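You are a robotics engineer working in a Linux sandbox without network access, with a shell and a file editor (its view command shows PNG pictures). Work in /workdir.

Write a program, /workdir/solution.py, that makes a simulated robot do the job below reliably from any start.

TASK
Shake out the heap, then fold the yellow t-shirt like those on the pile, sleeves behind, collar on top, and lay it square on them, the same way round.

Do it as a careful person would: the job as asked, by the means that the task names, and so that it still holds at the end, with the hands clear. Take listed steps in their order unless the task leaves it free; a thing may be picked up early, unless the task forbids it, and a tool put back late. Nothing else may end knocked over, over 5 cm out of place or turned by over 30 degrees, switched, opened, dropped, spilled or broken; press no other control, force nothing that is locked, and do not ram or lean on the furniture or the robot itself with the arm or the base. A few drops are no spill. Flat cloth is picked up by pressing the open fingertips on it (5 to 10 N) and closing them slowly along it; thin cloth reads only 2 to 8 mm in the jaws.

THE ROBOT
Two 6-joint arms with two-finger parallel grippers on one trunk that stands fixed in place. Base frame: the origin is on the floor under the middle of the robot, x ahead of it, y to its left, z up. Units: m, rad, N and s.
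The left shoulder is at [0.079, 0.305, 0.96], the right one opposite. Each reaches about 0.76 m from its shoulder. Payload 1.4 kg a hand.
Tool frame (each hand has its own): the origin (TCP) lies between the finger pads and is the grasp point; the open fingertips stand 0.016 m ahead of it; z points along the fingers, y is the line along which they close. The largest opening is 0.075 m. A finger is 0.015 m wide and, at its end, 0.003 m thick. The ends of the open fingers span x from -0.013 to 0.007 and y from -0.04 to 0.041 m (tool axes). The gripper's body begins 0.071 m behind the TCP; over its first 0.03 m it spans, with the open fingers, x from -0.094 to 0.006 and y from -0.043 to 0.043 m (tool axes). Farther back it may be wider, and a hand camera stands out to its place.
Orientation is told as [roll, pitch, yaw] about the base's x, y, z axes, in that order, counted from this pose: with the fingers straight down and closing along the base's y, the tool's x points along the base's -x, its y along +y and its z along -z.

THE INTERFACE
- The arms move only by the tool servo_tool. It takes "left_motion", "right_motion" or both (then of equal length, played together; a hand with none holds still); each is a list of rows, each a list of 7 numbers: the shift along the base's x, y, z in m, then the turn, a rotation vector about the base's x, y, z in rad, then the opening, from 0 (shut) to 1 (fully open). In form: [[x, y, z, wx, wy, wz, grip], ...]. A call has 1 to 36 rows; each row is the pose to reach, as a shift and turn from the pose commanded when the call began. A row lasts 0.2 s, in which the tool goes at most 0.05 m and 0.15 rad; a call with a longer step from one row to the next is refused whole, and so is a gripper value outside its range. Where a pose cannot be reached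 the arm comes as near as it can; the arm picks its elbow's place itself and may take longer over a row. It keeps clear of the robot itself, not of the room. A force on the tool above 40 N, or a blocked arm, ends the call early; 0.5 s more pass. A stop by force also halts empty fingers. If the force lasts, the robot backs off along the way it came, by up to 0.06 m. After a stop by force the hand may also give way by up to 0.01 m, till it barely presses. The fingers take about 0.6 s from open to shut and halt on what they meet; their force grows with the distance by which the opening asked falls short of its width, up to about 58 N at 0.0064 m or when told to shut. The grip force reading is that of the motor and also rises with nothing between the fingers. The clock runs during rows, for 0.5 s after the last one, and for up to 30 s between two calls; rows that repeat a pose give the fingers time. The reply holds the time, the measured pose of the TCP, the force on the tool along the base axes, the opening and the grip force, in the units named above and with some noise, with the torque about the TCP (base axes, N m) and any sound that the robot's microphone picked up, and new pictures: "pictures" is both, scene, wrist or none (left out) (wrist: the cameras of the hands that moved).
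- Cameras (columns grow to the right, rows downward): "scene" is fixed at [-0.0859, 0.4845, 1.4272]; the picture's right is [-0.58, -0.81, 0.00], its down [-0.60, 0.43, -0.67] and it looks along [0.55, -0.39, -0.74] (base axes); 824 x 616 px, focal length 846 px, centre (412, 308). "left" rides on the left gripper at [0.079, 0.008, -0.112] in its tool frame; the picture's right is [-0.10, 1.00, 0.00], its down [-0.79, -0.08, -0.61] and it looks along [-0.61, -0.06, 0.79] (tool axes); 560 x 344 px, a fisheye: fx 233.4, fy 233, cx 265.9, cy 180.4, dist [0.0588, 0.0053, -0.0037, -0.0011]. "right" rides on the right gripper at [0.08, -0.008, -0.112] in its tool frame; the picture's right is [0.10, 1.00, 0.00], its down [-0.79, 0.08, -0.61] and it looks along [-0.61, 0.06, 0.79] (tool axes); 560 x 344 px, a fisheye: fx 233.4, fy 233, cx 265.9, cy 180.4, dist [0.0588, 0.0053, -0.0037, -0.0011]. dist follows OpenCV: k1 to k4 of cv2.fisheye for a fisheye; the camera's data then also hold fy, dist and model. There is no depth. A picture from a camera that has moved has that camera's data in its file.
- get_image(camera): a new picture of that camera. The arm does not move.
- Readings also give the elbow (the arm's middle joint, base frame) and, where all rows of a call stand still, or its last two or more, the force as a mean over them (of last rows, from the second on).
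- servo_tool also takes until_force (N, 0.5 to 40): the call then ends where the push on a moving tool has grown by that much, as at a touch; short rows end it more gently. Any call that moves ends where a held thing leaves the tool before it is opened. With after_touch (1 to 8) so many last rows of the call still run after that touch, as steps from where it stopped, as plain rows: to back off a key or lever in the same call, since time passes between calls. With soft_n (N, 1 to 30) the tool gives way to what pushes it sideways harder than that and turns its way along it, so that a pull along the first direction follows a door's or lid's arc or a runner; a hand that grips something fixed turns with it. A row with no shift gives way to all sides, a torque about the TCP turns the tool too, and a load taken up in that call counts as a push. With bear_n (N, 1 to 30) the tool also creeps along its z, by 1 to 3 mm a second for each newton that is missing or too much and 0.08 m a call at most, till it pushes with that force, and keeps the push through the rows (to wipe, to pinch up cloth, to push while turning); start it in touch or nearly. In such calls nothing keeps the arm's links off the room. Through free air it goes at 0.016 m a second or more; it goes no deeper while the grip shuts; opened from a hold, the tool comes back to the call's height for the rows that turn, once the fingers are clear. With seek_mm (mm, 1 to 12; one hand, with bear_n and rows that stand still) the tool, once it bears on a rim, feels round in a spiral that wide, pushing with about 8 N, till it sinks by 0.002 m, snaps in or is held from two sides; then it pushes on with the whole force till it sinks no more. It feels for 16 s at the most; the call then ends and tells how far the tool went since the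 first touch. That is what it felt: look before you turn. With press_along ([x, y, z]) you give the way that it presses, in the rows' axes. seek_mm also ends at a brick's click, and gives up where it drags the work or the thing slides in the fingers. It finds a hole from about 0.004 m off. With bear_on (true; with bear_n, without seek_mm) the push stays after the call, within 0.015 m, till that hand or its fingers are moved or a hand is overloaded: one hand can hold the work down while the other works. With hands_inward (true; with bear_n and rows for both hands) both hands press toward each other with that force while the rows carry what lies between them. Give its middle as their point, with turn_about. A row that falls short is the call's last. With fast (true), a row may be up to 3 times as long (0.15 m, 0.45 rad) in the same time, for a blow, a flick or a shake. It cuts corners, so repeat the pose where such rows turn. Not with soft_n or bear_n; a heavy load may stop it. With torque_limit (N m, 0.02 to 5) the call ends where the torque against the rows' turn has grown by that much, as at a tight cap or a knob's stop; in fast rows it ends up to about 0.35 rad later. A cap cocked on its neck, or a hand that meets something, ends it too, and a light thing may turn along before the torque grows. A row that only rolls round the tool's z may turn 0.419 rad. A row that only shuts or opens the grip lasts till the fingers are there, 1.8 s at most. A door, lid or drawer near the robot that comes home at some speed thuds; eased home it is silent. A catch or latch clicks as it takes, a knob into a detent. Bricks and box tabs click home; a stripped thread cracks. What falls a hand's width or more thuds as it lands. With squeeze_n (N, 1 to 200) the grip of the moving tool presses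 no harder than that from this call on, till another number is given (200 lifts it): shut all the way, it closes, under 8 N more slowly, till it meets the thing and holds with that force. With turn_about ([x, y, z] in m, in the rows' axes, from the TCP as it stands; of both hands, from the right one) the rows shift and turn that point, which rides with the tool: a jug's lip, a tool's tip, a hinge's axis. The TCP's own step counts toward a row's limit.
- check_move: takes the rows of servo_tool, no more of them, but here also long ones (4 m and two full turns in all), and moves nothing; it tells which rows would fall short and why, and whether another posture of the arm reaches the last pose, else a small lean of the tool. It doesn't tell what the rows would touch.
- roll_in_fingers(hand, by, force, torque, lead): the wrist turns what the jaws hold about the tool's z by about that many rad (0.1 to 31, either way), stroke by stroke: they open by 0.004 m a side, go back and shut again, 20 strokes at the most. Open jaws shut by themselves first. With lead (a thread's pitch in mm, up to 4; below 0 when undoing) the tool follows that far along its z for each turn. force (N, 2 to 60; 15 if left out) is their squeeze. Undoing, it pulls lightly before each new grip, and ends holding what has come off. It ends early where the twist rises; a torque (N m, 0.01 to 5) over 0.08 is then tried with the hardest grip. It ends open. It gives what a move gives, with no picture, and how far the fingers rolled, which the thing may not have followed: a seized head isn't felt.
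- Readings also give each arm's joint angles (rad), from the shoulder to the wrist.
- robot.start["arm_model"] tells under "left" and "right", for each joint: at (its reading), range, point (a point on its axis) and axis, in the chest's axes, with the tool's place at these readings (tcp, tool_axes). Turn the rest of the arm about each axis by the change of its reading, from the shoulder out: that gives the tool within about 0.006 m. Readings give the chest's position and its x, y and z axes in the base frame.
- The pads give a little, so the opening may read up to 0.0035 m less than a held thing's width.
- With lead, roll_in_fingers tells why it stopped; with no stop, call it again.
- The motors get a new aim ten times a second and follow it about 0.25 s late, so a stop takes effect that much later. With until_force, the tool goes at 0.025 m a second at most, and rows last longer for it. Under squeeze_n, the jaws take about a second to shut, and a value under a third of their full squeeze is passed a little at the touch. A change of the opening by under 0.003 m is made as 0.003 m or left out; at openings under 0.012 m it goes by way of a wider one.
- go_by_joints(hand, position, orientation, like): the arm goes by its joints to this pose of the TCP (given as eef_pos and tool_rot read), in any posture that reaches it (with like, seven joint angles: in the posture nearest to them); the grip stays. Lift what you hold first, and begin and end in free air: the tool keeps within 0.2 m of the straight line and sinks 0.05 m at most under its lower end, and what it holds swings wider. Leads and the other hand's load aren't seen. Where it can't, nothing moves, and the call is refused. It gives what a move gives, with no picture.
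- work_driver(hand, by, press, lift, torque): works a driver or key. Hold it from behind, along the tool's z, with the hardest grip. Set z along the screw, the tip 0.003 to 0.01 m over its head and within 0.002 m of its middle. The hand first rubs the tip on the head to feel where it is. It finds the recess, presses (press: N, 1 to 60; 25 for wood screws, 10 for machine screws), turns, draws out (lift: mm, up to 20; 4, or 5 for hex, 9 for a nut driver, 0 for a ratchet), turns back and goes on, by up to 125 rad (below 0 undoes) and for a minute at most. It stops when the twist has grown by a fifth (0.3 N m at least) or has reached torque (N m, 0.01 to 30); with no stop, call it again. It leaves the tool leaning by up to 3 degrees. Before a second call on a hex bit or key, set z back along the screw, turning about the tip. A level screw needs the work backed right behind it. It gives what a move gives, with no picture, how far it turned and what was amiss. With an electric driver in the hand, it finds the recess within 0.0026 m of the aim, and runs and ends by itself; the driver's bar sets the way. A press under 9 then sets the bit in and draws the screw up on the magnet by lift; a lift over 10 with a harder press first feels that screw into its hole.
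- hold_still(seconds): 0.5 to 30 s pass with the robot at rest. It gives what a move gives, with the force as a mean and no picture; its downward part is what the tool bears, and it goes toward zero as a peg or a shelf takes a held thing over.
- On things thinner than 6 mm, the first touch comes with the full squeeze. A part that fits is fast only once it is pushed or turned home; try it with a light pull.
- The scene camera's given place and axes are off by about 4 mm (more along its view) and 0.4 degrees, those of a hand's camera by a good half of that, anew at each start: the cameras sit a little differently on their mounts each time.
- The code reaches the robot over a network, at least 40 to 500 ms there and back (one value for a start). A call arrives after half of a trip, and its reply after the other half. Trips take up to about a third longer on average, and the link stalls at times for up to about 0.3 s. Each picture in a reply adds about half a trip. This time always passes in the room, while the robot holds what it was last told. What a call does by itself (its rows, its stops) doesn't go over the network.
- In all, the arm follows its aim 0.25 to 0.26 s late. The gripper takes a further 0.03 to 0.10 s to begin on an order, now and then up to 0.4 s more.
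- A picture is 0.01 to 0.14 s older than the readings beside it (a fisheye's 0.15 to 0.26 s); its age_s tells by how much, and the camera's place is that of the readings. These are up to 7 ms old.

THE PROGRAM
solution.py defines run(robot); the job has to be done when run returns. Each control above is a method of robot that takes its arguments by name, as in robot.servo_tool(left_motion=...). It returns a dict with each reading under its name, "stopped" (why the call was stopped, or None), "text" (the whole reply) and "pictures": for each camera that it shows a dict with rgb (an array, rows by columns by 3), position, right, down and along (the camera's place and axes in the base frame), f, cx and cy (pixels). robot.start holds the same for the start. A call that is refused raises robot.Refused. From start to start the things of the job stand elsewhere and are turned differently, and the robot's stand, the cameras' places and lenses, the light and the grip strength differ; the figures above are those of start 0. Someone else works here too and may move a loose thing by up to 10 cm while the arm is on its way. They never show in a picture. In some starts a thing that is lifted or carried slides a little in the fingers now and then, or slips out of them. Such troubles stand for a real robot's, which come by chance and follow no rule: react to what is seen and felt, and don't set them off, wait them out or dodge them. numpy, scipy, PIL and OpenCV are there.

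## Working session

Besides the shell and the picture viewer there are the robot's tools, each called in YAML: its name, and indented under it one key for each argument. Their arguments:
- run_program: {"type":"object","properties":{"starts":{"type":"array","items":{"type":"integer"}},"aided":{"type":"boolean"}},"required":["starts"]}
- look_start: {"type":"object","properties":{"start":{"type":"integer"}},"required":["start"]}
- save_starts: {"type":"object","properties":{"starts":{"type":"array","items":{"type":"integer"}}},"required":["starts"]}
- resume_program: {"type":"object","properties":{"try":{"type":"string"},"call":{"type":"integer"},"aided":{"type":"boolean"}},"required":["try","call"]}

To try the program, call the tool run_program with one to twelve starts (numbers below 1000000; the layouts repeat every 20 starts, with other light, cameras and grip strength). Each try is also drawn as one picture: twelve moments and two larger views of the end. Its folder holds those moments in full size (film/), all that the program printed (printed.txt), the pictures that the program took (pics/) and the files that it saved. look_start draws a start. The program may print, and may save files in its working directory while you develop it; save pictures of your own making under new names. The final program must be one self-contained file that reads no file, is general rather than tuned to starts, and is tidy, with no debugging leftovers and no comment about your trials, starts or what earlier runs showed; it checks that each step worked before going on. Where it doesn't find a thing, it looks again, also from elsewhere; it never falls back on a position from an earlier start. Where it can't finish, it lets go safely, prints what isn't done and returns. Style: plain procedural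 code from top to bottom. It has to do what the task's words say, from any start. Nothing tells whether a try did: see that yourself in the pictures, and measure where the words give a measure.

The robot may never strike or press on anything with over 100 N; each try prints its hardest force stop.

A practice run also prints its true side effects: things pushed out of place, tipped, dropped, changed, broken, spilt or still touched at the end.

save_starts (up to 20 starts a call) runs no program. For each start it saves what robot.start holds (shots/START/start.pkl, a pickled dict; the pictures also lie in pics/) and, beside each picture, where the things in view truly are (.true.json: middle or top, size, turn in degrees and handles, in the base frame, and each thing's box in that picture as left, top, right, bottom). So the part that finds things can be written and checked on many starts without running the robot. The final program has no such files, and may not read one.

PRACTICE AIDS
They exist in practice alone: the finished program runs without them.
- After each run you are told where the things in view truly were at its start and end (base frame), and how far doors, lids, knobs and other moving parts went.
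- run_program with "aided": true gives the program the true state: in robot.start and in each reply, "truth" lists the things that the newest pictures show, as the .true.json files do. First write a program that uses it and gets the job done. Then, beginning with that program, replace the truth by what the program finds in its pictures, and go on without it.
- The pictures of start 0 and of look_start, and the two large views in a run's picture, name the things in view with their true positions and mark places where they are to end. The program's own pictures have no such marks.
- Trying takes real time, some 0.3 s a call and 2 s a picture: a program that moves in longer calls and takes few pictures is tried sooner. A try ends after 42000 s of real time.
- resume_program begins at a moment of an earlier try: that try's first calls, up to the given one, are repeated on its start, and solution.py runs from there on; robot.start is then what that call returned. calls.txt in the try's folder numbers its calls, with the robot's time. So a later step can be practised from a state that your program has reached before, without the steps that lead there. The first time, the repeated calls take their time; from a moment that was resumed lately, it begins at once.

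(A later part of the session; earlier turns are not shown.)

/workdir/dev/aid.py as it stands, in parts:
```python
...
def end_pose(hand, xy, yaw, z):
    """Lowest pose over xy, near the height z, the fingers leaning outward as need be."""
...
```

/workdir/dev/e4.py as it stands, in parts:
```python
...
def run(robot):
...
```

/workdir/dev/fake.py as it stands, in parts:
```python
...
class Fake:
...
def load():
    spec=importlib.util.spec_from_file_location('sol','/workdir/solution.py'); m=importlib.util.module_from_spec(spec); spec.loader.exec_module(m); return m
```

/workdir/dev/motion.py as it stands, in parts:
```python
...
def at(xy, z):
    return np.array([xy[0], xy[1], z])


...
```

```bash
cd /workdir; cat dev/motion.py; cat dev/aid.py; cat dev/e4.py
```

```text
TABLE_Z = 0.74
BEAM = (np.array([-0.14, -0.44, 0.79]), np.array([0.14, 0.44, 0.85]))
TIPS = np.array([[0.007, 0, 0.016], [-0.013, 0, 0.016]])
HULL = np.array([[x, y, -0.071] for x in (-0.094, 0.006) for y in (-0.055, 0, 0.055)]
                + [[x, y, -0.035] for x in (-0.045, 0.007) for y in (-0.05, 0, 0.05)]
                + [[x, y, z] for x in (0.062, 0.1) for y in (-0.022, 0.022) for z in (-0.095, -0.13)])


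def at(xy, z):
    return np.array([xy[0], xy[1], z])


def heading(a):
    return np.array([math.cos(a), math.sin(a)])


def bearing(v):
    return math.atan2(v[1], v[0])


def posed(yaw, lean):
    """The tool turned by yaw, its fingers leaning toward the level vector lean by its length."""
    return rot([lean[1], -lean[0], 0]) @ rot(yaw * UP) @ DOWN


def split(R):
    z = R[:, 2]
    lean = unit(z[:2]) * math.acos(np.clip(-z[2], -1, 1))
    flat = rot([-lean[1], lean[0], 0]) @ R @ DOWN
    return math.atan2(flat[1, 0], flat[0, 0]), lean


def allowed(hand, p, R, floor=TABLE_Z, slack=0.0):
    q = inverse(hand, p, R)
    if q is None or np.any(q < LOW + slack) or np.any(q > HIGH - slack) or q[2] < 0.38 + 3 * slack:
        return False
    pts = p + HULL @ R.T
    if pts[:, 2].min() < floor + 0.012:
        return False
    gap = np.maximum(np.maximum(BEAM[0] - pts, pts - BEAM[1]), 0)
    return bool(np.linalg.norm(gap, axis=1).min() > 0.012 and np.linalg.norm(pts[:, :2] - BASE[hand][:2], axis=1).min() > 0.075)


def tip_pose(xy, z, R):
    """The TCP's place when the fingertips touch the height z at xy."""
    tips = TIPS @ R.T
    return at(np.asarray(xy) - tips.mean(0)[:2], z - tips[:, 2].min())


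def stance(hand, xy, yaw, z=TABLE_Z, slack=1.6, both_ways=True, then=None):
    """An orientation with level fingertips at xy whose yaw is near the one wished."""
    best = None
    az = azimuth(hand, xy)
    for off in np.arange(-slack, slack + 0.01, 0.1):
        for flip in ((0, np.pi) if both_ways else (0,)):
            y = az + wrap(yaw + off + flip - az)
            for tilt in sorted(np.arange(-0.8, 0.81, 0.05), key=abs):
                cost = abs(off) + 0.6 * abs(tilt) + 0.12 * abs(y - az)
                if best and cost >= best[0]:
                    break
                R = posed(y, tilt * heading(y))
                p = tip_pose(xy, z, R)
                if allowed(hand, p, R, slack=0.02) and allowed(hand, p + 0.04 * UP, R):
                    best = (cost, p, R)
                    break
    return best and best[1:]


def carry_path(hand, points, R_end, count, floor=TABLE_Z):
    """Poses through the points that lean outward as far as the arm needs."""
    p0, R0 = S["pose"][hand]
    (y0, l0), (y1, l1) = split(R0), split(R_end)
    y0 = azimuth(hand, p0) + wrap(y0 - azimuth(hand, p0))
    y1 = azimuth(hand, points[-1]) + wrap(y1 - azimuth(hand, points[-1]))
    points = np.array([p0] + list(points))
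    P = np.concatenate([np.linspace(a, b, n, endpoint=False) for a, b, n in zip(points, points[1:], count)] + [points[-1:]])
    s = np.linspace(0, 1, len(P))
    yaws, leans, need = [], [], []
    for p, f in zip(P, s):
        az = azimuth(hand, p)
        yaws.append(float(np.clip(y0 + (y1 - y0) * f, az - 1.9, az + 1.9)))
        leans.append(l0 + (l1 - l0) * f)
        extra = next((e for e in np.arange(0, 2.1, 0.04) if allowed(hand, p, posed(yaws[-1], leans[-1] + e * heading(az)), floor)), None)
        if extra is None:
            if 0 < f < 1:
                log("  unreachable", hand, p)
            extra = need[-1] if need else 0
        need.append(extra + 0.03 * (extra > 0))
    need = np.array(need)
    way = np.concatenate([[0], np.cumsum(np.linalg.norm(np.diff(P, axis=0), axis=1))])
    out = []
    for i, p in enumerate(P):
        lean = leans[i]
        smooth = min(np.max(need - 3.0 * np.abs(way - way[i])), 6 * way[i], 6 * (way[-1] - way[i]))
        R = posed(yaws[i], lean + max(smooth, need[i]) * heading(azimuth(hand, p)))
        out.append((p, R if allowed(hand, p, R, floor) else posed(yaws[i], lean + need[i] * heading(azimuth(hand, p)))))
    out[0] = (p0, R0)
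    return out


def into_rows(paths, step, turn=0.14):
    n = len(next(iter(paths.values())))
    cost = np.array([max(max(np.linalg.norm(v[i + 1][0] - v[i][0]) / step, np.linalg.norm(rotvec(v[i + 1][1] @ v[i][1].T)) / turn, 1e-6)
                         for v in paths.values()) for i in range(n - 1)])
    clock = np.concatenate([[0], np.cumsum(cost)])
    marks = np.interp(np.linspace(0, clock[-1], math.ceil(clock[-1]) + 1)[1:], clock, np.arange(n))
    rows = {}
    for h, v in paths.items():
        rows[h] = []
        for m in marks:
            i = min(int(m), n - 2)
            (p, R), (p1, R1) = v[i], v[i + 1]
            rows[h].append((p + (p1 - p) * (m - i), rot(rotvec(R1 @ R.T) * (m - i)) @ R, S["grip"][h]))
    return rows


def carry_rows(plans, step=0.047):
    """plans: hand -> (points, last orientation); all hands pass their n-th points together."""
    legs = [np.linalg.norm(np.diff([S["pose"][h][0]] + list(v[0]), axis=0), axis=1) for h, v in plans.items()]
    count = np.maximum(np.ceil(np.max(legs, axis=0) / 0.012).astype(int), 2)
    return into_rows({h: carry_path(h, v[0], v[1], count) for h, v in plans.items()}, step)


def carry(plans, step=0.047, **options):
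    return play(carry_rows(plans, step), **options)


def travel(goals, grip, **options):
    """Empty hands go by their joints to the poses."""
    rows = {}
    for h, b in goals.items():
        rows[h] = swing(h, S["pose"][h], b, grip)
    return play(rows, **options)


def lifted(hand, pose, rise):
    p, R = pose
    yaw, lean = split(R)
    p = p + rise * UP
    for e in np.arange(0, 2, 0.04):
        R = posed(yaw, lean + e * heading(azimuth(hand, p)))
        if allowed(hand, p, R, slack=0.01):
            return p, R
    return p, pose[1]


import pickle
HOME = (np.array([0.33, -0.2, 0.98]), aim(0.5, 0.4))
VIEW = np.array([-0.12, -0.04, 1.02, 1.38, -0.07, -1.88])
CAL = [[1.18, 0.269, 1.238, 1.345, 0.646, 0.887], [0.1, 0.117, 0.894, 1.408, -0.112, 1.709], [-0.56, -0.223, 1.365, 1.44, 0.772, 0.775], [-0.3, 0.4, 1.6, 1.05, 0, 0]]


def snap(hand, tag):
    r = S["robot"].get_image(camera=hand)
    if "truth" in r and any(t["name"].startswith("yellow") for t in r["truth"]):
        S["truth"] = [t for t in r["truth"] if t["name"].startswith("yellow")][0]
    for t in r.get("truth", []):
        if "white" in t["name"]:
            S["pile"] = t
    S["n"] = S.get("n", 0) + 1
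    d = dict(hand=hand, cam=r["pictures"][hand], truth=r.get("truth"), tag=tag, t=S["reply"]["t"])
    if hand != "scene":
        d.update(pose=measured(hand), q=S["reply"][hand + "_joint angles"], opening=S["reply"][hand + "_opening"])
    pickle.dump(d, open("shot_%03d_%02d_%s_%s.pkl" % (int(S["reply"]["t"]), S["n"], hand, tag), "wb"))
    t = S.get("truth", {})
    log("SNAP", tag, hand, t.get("own_corners"), t.get("neck"), t.get("lies_open"), t.get("top_z"))
    return r


def rise(hands, dz=0.09):
    carry({h: ([lifted(h, S["pose"][h], dz)[0]], lifted(h, S["pose"][h], dz)[1]) for h in hands})


def overview(tag):
    travel({"right": HOME}, 0)
    travel({"left": forward("left", VIEW)}, 0)
    S["robot"].hold_still(seconds=0.5)
    snap("left", tag)
    return np.array(S["truth"]["own_corners"] + [S["truth"]["neck"]])[:, :2]


def pinch(grasps, mode=0, opening=0.8, z=TABLE_Z):
    """grasps: hand -> (xy, yaw)"""
    poses = {h: stance(h, xy, yaw, z) for h, (xy, yaw) in grasps.items()}
    log("PINCH", mode, grasps, {h: v and split(v[1]) for h, v in poses.items()})
    travel({h: lifted(h, v, 0.13) for h, v in poses.items()}, opening)
    carry({h: ([v[0] + 0.04 * UP], v[1]) for h, v in poses.items()})
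    for h in poses:
        snap(h, "hover")
    down = -0.003 if mode != 1 else 0.003
    rows = {h: line(S["pose"][h], (v[0] + down * UP, v[1]), opening, 0.02) for h, v in poses.items()}
    if mode == 0:
        play(rows)
        play({h: [(*S["pose"][h], 0)] for h in poses})
    elif mode == 1:
        play(rows)
        play({h: [(*S["pose"][h], g * opening) for g in (1, 1, 0.8, 0.6, 0.4, 0.2, 0, 0)] for h in poses}, bear_n=5)
    else:
        play({h: rows[h] + [(v[0] + (down - 0.0003 * k) * UP, v[1], g * opening) for k, g in enumerate((1, 0.8, 0.6, 0.4, 0.2, 0, 0))] for h, v in poses.items()})
    for h in poses:
        snap(h, "shut")


def shake(hands, drop=0.1, times=2):
    play({h: [(S["pose"][h][0] - d * drop * UP, S["pose"][h][1], 0) for d in (1, 1, 0, 0) * times] for h in hands}, fast=True)


def release(hands, opening=0.6):
    rows = {}
    for h in hands:
        p, R = S["pose"][h]
        up = lifted(h, (p, R), 0.1)
        rows[h] = [(p + 0.001 * UP, R, opening), (p + 0.002 * UP, R, opening), (p + 0.003 * UP, R, opening)] + line((p + 0.003 * UP, R), up, opening)
    play(rows)


def end_pose(hand, xy, yaw, z):
    """Lowest pose over xy, near the height z, the fingers leaning outward as need be."""
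    az = azimuth(hand, xy)
    yaw = az + float(np.clip(wrap(yaw - az), -1.8, 1.8))
    for dz in np.arange(0, 0.2, 0.01):
        for e in np.arange(0, 1.6, 0.04):
            R = posed(yaw, e * heading(az))
            if allowed(hand, at(xy, z + dz), R, slack=0.01):
                return at(xy, z + dz), R
    raise ValueError((hand, xy))


def lay_one(a, b, length, shakes=1):
    p, R = S["pose"]["left"]
    top = at(a, TABLE_Z + length + 0.03)
    yaw = azimuth("left", top) + wrap(split(R)[0] - azimuth("left", p))
    carry({"left": ([p + 0.15 * UP, top], end_pose("left", a, yaw, top[2])[1])})
    if shakes:
        shake(["left"], 0.06, shakes)
    e = end_pose("left", b, azimuth("left", b) + wrap(yaw - azimuth("left", a)), 0.775)
    carry({"left": ([e[0]], e[1])})


def lay_two(a, b, across, width, length, shakes=1, zend=0.768):
    """From the middle a to the middle b, the hands' line along the angle across."""
    side = {"left": 0.5 * heading(across), "right": -0.5 * heading(across)}
    now = {h: S["pose"][h][0] for h in HANDS}
    d = (now["left"] - now["right"])[:2]
    mid = (now["left"] + now["right"])[:2] / 2
    turn = wrap(across - bearing(d))
    yaws = {h: split(S["pose"][h][1])[0] + turn for h in HANDS}
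    z = TABLE_Z + length + 0.02
    w0 = min(np.linalg.norm(d), width - 0.03)
    plans = {}
    for h in HANDS:
        first = at(mid + side[h] @ heading(across) * w0 * unit(d), 0.88)
        e = end_pose(h, a + side[h] * (width - 0.03), yaws[h], z)
        plans[h] = ([first, e[0]], e[1])
    carry(plans)
    for w in (width - 0.015, width):
        play({h: [(at(a + side[h] * w, S["pose"][h][0][2]), S["pose"][h][1], 0)] for h in HANDS})
        log("WIDTH", w, np.linalg.norm(measured("left")[0] - measured("right")[0]))
    if shakes:
        shake(HANDS, 0.06, shakes)
    for h in HANDS:
        snap(h, "hang")
    plans = {}
    for h in HANDS:
        e = end_pose(h, b + side[h] * width, yaws[h], zend)
        plans[h] = ([e[0]], e[1])
    carry(plans)
    release(HANDS)


def corner(K, i, inset=0.015):
    c = np.array(S["truth"]["centre"][:2])
    d = unit(c - K[i])
    return K[i] + inset * d, bearing(d)


def both(K, i, j, mode):
    g = {k: corner(K, k) for k in (i, j)}
    if np.linalg.norm(K[i] - BASE["right"][:2]) > np.linalg.norm(K[j] - BASE["right"][:2]):
        i, j = j, i
    pinch({"right": g[i], "left": g[j]}, mode)
    return i, j


def span(i, j):
    i, j = sorted((i, j))
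    return {(0, 1): 0.28, (2, 3): 0.44, (0, 2): 0.46, (1, 3): 0.46, (0, 3): 0.30, (1, 2): 0.30}[(i, j)]


def run(robot):
    begin(robot)
    t0 = time.time()
    sid = start_id()
    k = [0, 2, 6, 9, 10, 11, 12, 13, 14, 16, 17, 19].index(sid)
    mode, away = k % 3, k % 2 == 0
    log("variant", k, mode, away)
    try:
        travel({"right": HOME}, 0)
        for q in CAL:
            travel({"left": forward("left", np.array(q))}, 0)
            robot.hold_still(seconds=0.5)
            snap("left", "cal")
        K = overview("heap")
        pinch({"left": corner(K, 2, 0.012)}, mode)
        lay_one(np.array([0.47, 0.02]), np.array([0.45, 0.55]), 0.48)
        travel({"right": lifted("right", stance("right", np.array([0.42, 0.04]), 0.8), 0.2)}, 0)
        snap("right", "strip")
        K = np.array(S["truth"]["own_corners"])[:, :2]
        far = int(np.argmin(K[:, 1]))
        pinch({"right": corner(K, far)}, mode)
        near, out = np.array([0.33, 0.3]), np.array([0.6, 0.26])
        if away:
            lay_two(near, out, 1.5, span(2, far), 0.34)
        else:
            lay_two(out, near, 1.5, span(2, far), 0.34)
        K = overview("first")
        if far != 3:
            if away:
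                i, j = both(K, 2, 3, mode)
            else:
                i, j = both(K, far, 3, mode)
            lay_two(near - [0.04, 0], out, 1.5, span(i, j), 0.38)
            K = overview("second")
        order = np.argsort(np.linalg.norm(K[:2] - BASE["right"][:2], axis=1))
        if np.linalg.norm(K[order[0]] - BASE["right"][:2]) < 0.64:
            both(K, 0, 1, mode)
            if k % 4 < 2:
                lay_two(np.array([0.25, 0.31]), np.array([0.63, 0.14]), 1.15, 0.28, 0.40)
            else:
                lay_two(np.array([0.65, 0.2]), np.array([0.26, 0.31]), 1.3, 0.28, 0.40)
            K = overview("third")
    except Exception as e:
        import traceback
        log(traceback.format_exc())
        print(repr(e))
    print(round(time.time() - t0))
```

```bash
cd /workdir; python3 - <<'E'
s=open('dev/aid.py').read()
s=s.replace("""        e = end_pose(h, a + side[h] * (width - 0.03), yaws[h], z)
        plans[h] = ([first, e[0]], e[1])
""","""        e = end_pose(h, a + side[h] * (width + 0.02), yaws[h], z)
        plans[h] = ([first, at(a + side[h] * (width - 0.03), e[0][2])], e[1])
""")
open('dev/aid.py','w').write(s)
E
cat dev/fake.py; cat dev/base.py dev/motion.py dev/aid.py dev/e4.py > solution.py; mkdir -p /tmp/dry; cd /tmp/dry; rm -f log.txt; python3 /workdir/dev/fake.py 2>&1 | tail -20; grep -n "unreach\|SHORT\|short" log.txt | head
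```

```text
"""Dry run of solution.py against a robot that only checks row limits and reach."""
import sys,pickle,numpy as np,os,importlib.util
from scipy.spatial.transform import Rotation as Rt
class Fake:
    class Refused(Exception): pass
    def __init__(s,m,sid,truths=None):
        s.m=m; s.start=pickle.load(open(f'/workdir/shots/{sid}/start.pkl','rb')); s.r=dict(s.start); s.truths=truths; s.sim=0
        s.pose={h:(np.array(s.r[h+'_eef_pos']),Rt.from_euler('xyz',s.r[h+'_tool_rot']).as_matrix()@m.DOWN) for h in m.HANDS}
    def servo_tool(s,fast=False,**k):
        n=0
        for h in s.m.HANDS:
            rows=k.get(h+'_motion')
            if not rows: continue
            assert len(rows)<=36; n=len(rows)
            p0,R0=s.pose[h]; pp,RR=p0,R0
            for r in rows:
                p=p0+r[:3]; R=s.m.rot(r[3:6])@R0; f=3 if fast else 1
                assert np.linalg.norm(p-pp)<=0.05*f,('step',p,pp); assert np.linalg.norm(s.m.rotvec(R@RR.T))<=0.15*f,'turn'
                q=s.m.inverse(h,p,R,loose=True)
                if np.any(q<s.m.LOW-0.025) or np.any(q>s.m.HIGH+0.025) or q[2]<0.25: print('OUT',h,p,q)
                if p[2]<0.745: print('LOW',h,p)
                pp,RR=p,R
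            s.pose[h]=(pp,RR); s.r[h+'_eef_pos']=list(pp); s.r[h+'_tool_rot']=list(Rt.from_matrix(RR@s.m.DOWN).as_euler('xyz'))
        s.r['t']+=0.2*n+0.7
        return dict(s.r)
    def hold_still(s,seconds): return dict(s.r)
    def get_image(s,camera):
        r=dict(s.r); r['truth']=s.truths(s) if s.truths else []
        return r
def load():
    spec=importlib.util.spec_from_file_location('sol','/workdir/solution.py'); m=importlib.util.module_from_spec(spec); spec.loader.exec_module(m); return mgrep: log.txt: No such file or directory
```

```bash
cd /tmp/dry; ls; ls /tmp/*.py 2>/dev/null; cat > /tmp/dry/d4.py <<'E'
import sys; sys.path.insert(0,'/workdir/dev')
import fake, numpy as np
m=fake.load()
for sid in (0,2,6,9):
    states=[[[0.3,0.3],[0.3,0.35],[0.33,0.42],[0.3,0.33]],[[0.47,0.06],[0.46,0.2],[0.45,0.52],[0.46,0.3]],[[0.6,0.05],[0.45,0.2],[0.6,0.5],[0.36,0.3]],[[0.25,0.15],[0.25,0.45],[0.6,0.5],[0.6,0.05]]]
    def tr(s):
        t=s.r['t']; i=0 if t<55 else 1 if t<75 else 2 if t<110 else 3
        K=np.array(states[i]); return [dict(name='yellow t',own_corners=[[*k,0.75] for k in K],neck=[0.5,0.3,0.75],centre=[*K.mean(0),0.75])]
    f=fake.Fake(m,sid,tr); print(sid); m.run(f); print(f.r['t'])
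E
python3 d4.py 2>&1 | tail -30; grep -n "unreach\|Trace" log.txt | head
```

```text
shot_004_01_left_cal.pkl
shot_008_02_left_cal.pkl
shot_010_03_left_cal.pkl
shot_013_04_left_cal.pkl
shot_018_05_left_heap.pkl
shot_022_06_left_hover.pkl
shot_023_06_left_hover.pkl
shot_024_07_left_shut.pkl
shot_025_07_left_shut.pkl
shot_026_07_left_shut.pkl
shot_035_08_right_strip.pkl
shot_036_08_right_strip.pkl
shot_037_08_right_strip.pkl
shot_038_09_right_hover.pkl
shot_039_09_right_hover.pkl
shot_040_09_right_hover.pkl
shot_040_10_right_shut.pkl
shot_041_10_right_shut.pkl
shot_043_10_right_shut.pkl
shot_046_11_left_hang.pkl
shot_046_12_right_hang.pkl
shot_047_11_left_hang.pkl
shot_047_12_right_hang.pkl
shot_048_11_left_hang.pkl
shot_048_12_right_hang.pkl
shot_049_11_left_hang.pkl
shot_049_12_right_hang.pkl
shot_057_13_left_first.pkl
shot_058_13_left_first.pkl
shot_059_13_left_first.pkl
shot_061_14_right_hover.pkl
shot_061_15_left_hover.pkl
shot_062_14_right_hover.pkl
shot_062_15_left_hover.pkl
shot_063_16_right_shut.pkl
shot_063_17_left_shut.pkl
shot_064_14_right_hover.pkl
shot_064_15_left_hover.pkl
shot_064_16_right_shut.pkl
shot_064_17_left_shut.pkl
shot_065_16_right_shut.pkl
shot_065_17_left_shut.pkl
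shot_066_16_right_shut.pkl
shot_066_17_left_shut.pkl
shot_067_16_right_shut.pkl
shot_067_17_left_shut.pkl
shot_070_18_left_hang.pkl
shot_070_19_right_hang.pkl
shot_071_18_left_hang.pkl
shot_071_19_right_hang.pkl
shot_073_18_left_hang.pkl
shot_073_19_right_hang.pkl
shot_074_18_left_hang.pkl
shot_074_19_right_hang.pkl
shot_080_20_left_second.pkl
shot_081_20_left_second.pkl
shot_082_20_left_second.pkl
shot_083_20_left_second.pkl
shot_085_20_left_second.pkl
shot_086_21_right_hover.pkl
shot_086_22_left_hover.pkl
shot_087_21_right_hover.pkl
shot_087_22_left_hover.pkl
shot_088_21_right_hover.pkl
shot_088_22_left_hover.pkl
shot_088_23_right_shut.pkl
shot_088_24_left_shut.pkl
shot_089_21_right_hover.pkl
shot_089_22_left_hover.pkl
shot_089_23_right_shut.pkl
shot_089_24_left_shut.pkl
shot_090_23_right_shut.pkl
shot_090_24_left_shut.pkl
shot_091_21_right_hover.pkl
shot_091_22_left_hover.pkl
shot_092_23_right_shut.pkl
shot_092_24_left_shut.pkl
shot_094_23_right_shut.pkl
shot_094_24_left_shut.pkl
shot_094_25_left_hang.pkl
shot_094_26_right_hang.pkl
shot_096_25_left_hang.pkl
shot_096_26_right_hang.pkl
shot_097_25_left_hang.pkl
shot_097_26_right_hang.pkl
shot_098_25_left_hang.pkl
shot_098_26_right_hang.pkl
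shot_100_25_left_hang.pkl
shot_100_26_right_hang.pkl
shot_107_27_left_third.pkl
shot_109_27_left_third.pkl
shot_110_27_left_third.pkl
shot_113_27_left_third.pkl
0
TypeError('cannot unpack non-iterable NoneType object')
0
57.5
2
0
117.90000000000002
6
TypeError('cannot unpack non-iterable NoneType object')
0
58.50000000000001
9
0
113.70000000000006
53:Traceback (most recent call last):
233:Traceback (most recent call last):
```

run_program:
  starts: [0,2,6,9,10,11,12,13,14,16,17,19]
  aided: true

```text
start 0: the program ran to its end; ended at 71 s after 46 calls; force stops 0; side effects: none; picture: runs/007_start0/film.png
truly, at the start (base frame, m): yellow t-shirt middle [0.317, 0.342, 0.767], its own corners (two of the hem, then the upper outer ends) [[0.336, 0.289, 0.742], [0.386, 0.355, 0.742], [0.398, 0.397, 0.741], [0.277, 0.26, 0.741]], the middle of its top edge [0.285, 0.442, 0.749], 20% lying open; folded white t-shirt middle [0.078, 0.584, 0.771], turned -43.0 degrees; folded blue t-shirt middle [0.082, 0.595, 0.75], turned -46.0 degrees
truly, at the end (base frame, m): yellow t-shirt middle [0.576, 0.335, 0.757], its own corners (two of the hem, then the upper outer ends) [[0.633, 0.406, 0.742], [0.611, 0.454, 0.742], [0.629, 0.482, 0.755], [0.608, 0.067, 0.75]], the middle of its top edge [0.608, 0.277, 0.743], 31% lying open
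1322

start 2: the program ran to its end; ended at 116 s after 66 calls; force stops 0; side effects: none; picture: runs/007_start2/film.png
truly, at the start (base frame, m): yellow t-shirt middle [0.328, 0.35, 0.767], its own corners (two of the hem, then the upper outer ends) [[0.383, 0.334, 0.742], [0.359, 0.414, 0.742], [0.332, 0.448, 0.741], [0.371, 0.269, 0.741]], the middle of its top edge [0.229, 0.383, 0.749], 20% lying open; folded white t-shirt middle [0.011, 0.572, 0.771], turned -47.0 degrees
truly, at the end (base frame, m): yellow t-shirt middle [0.362, 0.25, 0.754], its own corners (two of the hem, then the upper outer ends) [[0.465, 0.178, 0.75], [0.434, 0.219, 0.743], [0.355, 0.501, 0.743], [0.372, 0.081, 0.747]], the middle of its top edge [0.455, 0.277, 0.743], 36% lying open
1774

start 6: the program ran to its end; ended at 76 s after 44 calls; force stops 0; side effects: none; picture: runs/007_start6/film.png
truly, at the start (base frame, m): yellow t-shirt middle [0.318, 0.343, 0.767], its own corners (two of the hem, then the upper outer ends) [[0.342, 0.291, 0.742], [0.386, 0.361, 0.742], [0.394, 0.404, 0.741], [0.285, 0.257, 0.741]], the middle of its top edge [0.278, 0.439, 0.749], 20% lying open
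truly, at the end (base frame, m): yellow t-shirt middle [0.571, 0.323, 0.757], its own corners (two of the hem, then the upper outer ends) [[0.603, 0.401, 0.741], [0.608, 0.423, 0.746], [0.632, 0.482, 0.76], [0.592, 0.058, 0.741]], the middle of its top edge [0.601, 0.294, 0.742], 31% lying open
1537

start 9: the program ran to its end; ended at 71 s after 46 calls; force stops 0; side effects: none; picture: runs/007_start9/film.png
truly, at the start (base frame, m): yellow t-shirt middle [0.33, 0.357, 0.767], its own corners (two of the hem, then the upper outer ends) [[0.386, 0.367, 0.742], [0.328, 0.427, 0.742], [0.289, 0.446, 0.741], [0.405, 0.305, 0.741]], the middle of its top edge [0.226, 0.341, 0.749], 20% lying open
truly, at the end (base frame, m): yellow t-shirt middle [0.338, 0.358, 0.756], its own corners (two of the hem, then the upper outer ends) [[0.457, 0.429, 0.742], [0.361, 0.483, 0.746], [0.352, 0.521, 0.752], [0.368, 0.123, 0.745]], the middle of its top edge [0.4, 0.3, 0.754], 34% lying open
1605

start 10: the program ran to its end; ended at 149 s after 86 calls; force stops 0; side effects: none; picture: runs/007_start10/film.png
truly, at the start (base frame, m): yellow t-shirt middle [0.326, 0.348, 0.767], its own corners (two of the hem, then the upper outer ends) [[0.378, 0.322, 0.742], [0.368, 0.405, 0.742], [0.347, 0.444, 0.741], [0.355, 0.261, 0.741]], the middle of its top edge [0.234, 0.397, 0.749], 20% lying open; folded white t-shirt middle [0.048, 0.572, 0.771], turned -40.0 degrees; folded blue t-shirt middle [0.05, 0.586, 0.75], turned -42.0 degrees
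truly, at the end (base frame, m): yellow t-shirt middle [0.513, 0.238, 0.746], its own corners (two of the hem, then the upper outer ends) [[0.614, 0.008, 0.767], [0.774, 0.239, 0.762], [0.532, 0.384, 0.741], [0.294, 0.096, 0.75]], the middle of its top edge [0.353, 0.346, 0.742], 90% lying open
2139

start 11: the program ran to its end; ended at 98 s after 53 calls; force stops 0; side effects: child tee on the floor; picture: runs/007_start11/film.png
truly, at the start (base frame, m): yellow t-shirt middle [0.324, 0.346, 0.767], its own corners (two of the hem, then the upper outer ends) [[0.369, 0.31, 0.742], [0.376, 0.393, 0.742], [0.364, 0.435, 0.741], [0.335, 0.255, 0.741]], the middle of its top edge [0.244, 0.413, 0.749], 20% lying open; folded white t-shirt middle [0.095, 0.602, 0.771], turned -44.0 degrees; folded blue t-shirt middle [0.099, 0.612, 0.75], turned -47.0 degrees
truly, at the end (base frame, m): yellow t-shirt middle [0.306, 0.103, 0.015], its own corners (two of the hem, then the upper outer ends) [[0.246, -0.034, 0.033], [0.291, -0.053, 0.024], [0.394, 0.015, 0.007], [0.229, 0.189, 0.001]], the middle of its top edge [0.422, 0.121, 0.002], 32% lying open
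Refused('row 1 steps farther than a row can; nothing moved')
1979

start 12: the program ran to its end; ended at 85 s after 46 calls; force stops 1, the hardest at 40 N; side effects: none; picture: runs/007_start12/film.png
truly, at the start (base frame, m): yellow t-shirt middle [0.313, 0.342, 0.767], its own corners (two of the hem, then the upper outer ends) [[0.319, 0.285, 0.742], [0.383, 0.338, 0.742], [0.405, 0.375, 0.741], [0.254, 0.272, 0.741]], the middle of its top edge [0.306, 0.446, 0.749], 20% lying open; folded white t-shirt middle [-0.026, 0.585, 0.771], turned -51.0 degrees; folded blue t-shirt middle [-0.018, 0.591, 0.75], turned -53.0 degrees
truly, at the end (base frame, m): yellow t-shirt middle [0.569, 0.335, 0.757], its own corners (two of the hem, then the upper outer ends) [[0.598, 0.413, 0.742], [0.609, 0.437, 0.749], [0.628, 0.481, 0.749], [0.617, 0.081, 0.747]], the middle of its top edge [0.602, 0.285, 0.742], 31% lying open
1438

start 13: the program ran to its end; ended at 92 s after 46 calls; force stops 0; side effects: none; picture: runs/007_start13/film.png
truly, at the start (base frame, m): yellow t-shirt middle [0.317, 0.342, 0.767], its own corners (two of the hem, then the upper outer ends) [[0.339, 0.289, 0.742], [0.386, 0.358, 0.742], [0.396, 0.4, 0.741], [0.281, 0.258, 0.741]], the middle of its top edge [0.281, 0.44, 0.749], 20% lying open; folded white t-shirt middle [0.04, 0.641, 0.771], turned -53.0 degrees; folded blue t-shirt middle [0.05, 0.645, 0.75], turned -56.0 degrees
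truly, at the end (base frame, m): yellow t-shirt middle [0.341, 0.352, 0.755], its own corners (two of the hem, then the upper outer ends) [[0.445, 0.416, 0.742], [0.351, 0.469, 0.76], [0.352, 0.515, 0.751], [0.357, 0.086, 0.749]], the middle of its top edge [0.433, 0.293, 0.746], 36% lying open
1755

start 14: the program ran to its end; ended at 83 s after 44 calls; force stops 0; side effects: none; picture: runs/007_start14/film.png
truly, at the start (base frame, m): yellow t-shirt middle [0.301, 0.351, 0.767], its own corners (two of the hem, then the upper outer ends) [[0.254, 0.319, 0.742], [0.331, 0.287, 0.742], [0.374, 0.287, 0.741], [0.211, 0.369, 0.741]], the middle of its top edge [0.389, 0.407, 0.749], 20% lying open; folded white t-shirt middle [0.045, 0.658, 0.771], turned -22.0 degrees; folded blue t-shirt middle [0.045, 0.669, 0.75], turned -25.0 degrees
truly, at the end (base frame, m): yellow t-shirt middle [0.576, 0.337, 0.758], its own corners (two of the hem, then the upper outer ends) [[0.602, 0.405, 0.742], [0.604, 0.453, 0.754], [0.632, 0.477, 0.761], [0.623, 0.071, 0.747]], the middle of its top edge [0.586, 0.279, 0.744], 29% lying open
1641

start 16: the program ran to its end; ended at 75 s after 46 calls; force stops 0; side effects: none; picture: runs/007_start16/film.png
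truly, at the start (base frame, m): yellow t-shirt middle [0.33, 0.357, 0.767], its own corners (two of the hem, then the upper outer ends) [[0.386, 0.368, 0.742], [0.327, 0.427, 0.742], [0.288, 0.445, 0.741], [0.405, 0.306, 0.741]], the middle of its top edge [0.227, 0.34, 0.749], 20% lying open; folded white t-shirt middle [0.066, 0.591, 0.771], turned -40.0 degrees; folded blue t-shirt middle [0.069, 0.605, 0.75], turned -42.0 degrees
truly, at the end (base frame, m): yellow t-shirt middle [0.343, 0.344, 0.757], its own corners (two of the hem, then the upper outer ends) [[0.449, 0.4, 0.743], [0.36, 0.448, 0.752], [0.355, 0.512, 0.758], [0.334, 0.082, 0.754]], the middle of its top edge [0.419, 0.29, 0.752], 32% lying open
1577

start 17: the program ran to its end; ended at 78 s after 46 calls; force stops 0; side effects: none; picture: runs/007_start17/film.png
truly, at the start (base frame, m): yellow t-shirt middle [0.302, 0.35, 0.767], its own corners (two of the hem, then the upper outer ends) [[0.258, 0.313, 0.742], [0.338, 0.289, 0.742], [0.381, 0.293, 0.741], [0.21, 0.358, 0.741]], the middle of its top edge [0.383, 0.415, 0.749], 20% lying open; folded white t-shirt middle [0.049, 0.563, 0.771], turned -23.0 degrees; folded blue t-shirt middle [0.049, 0.574, 0.75], turned -26.0 degrees
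truly, at the end (base frame, m): yellow t-shirt middle [0.574, 0.34, 0.759], its own corners (two of the hem, then the upper outer ends) [[0.577, 0.41, 0.741], [0.603, 0.453, 0.742], [0.64, 0.48, 0.748], [0.6, 0.071, 0.751]], the middle of its top edge [0.553, 0.31, 0.742], 28% lying open
1459

start 19: the program ran to its end; ended at 80 s after 44 calls; force stops 0; side effects: none; picture: runs/007_start19/film.png
truly, at the start (base frame, m): yellow t-shirt middle [0.301, 0.362, 0.767], its own corners (two of the hem, then the upper outer ends) [[0.244, 0.369, 0.742], [0.281, 0.294, 0.742], [0.313, 0.265, 0.741], [0.244, 0.434, 0.741]], the middle of its top edge [0.404, 0.346, 0.749], 20% lying open; folded white t-shirt middle [0.042, 0.565, 0.771], turned -75.0 degrees; folded blue t-shirt middle [0.046, 0.573, 0.75], turned -78.0 degrees
truly, at the end (base frame, m): yellow t-shirt middle [0.33, 0.393, 0.754], its own corners (two of the hem, then the upper outer ends) [[0.431, 0.449, 0.742], [0.326, 0.503, 0.759], [0.333, 0.548, 0.76], [0.331, 0.129, 0.753]], the middle of its top edge [0.441, 0.352, 0.745], 37% lying open
1614
```

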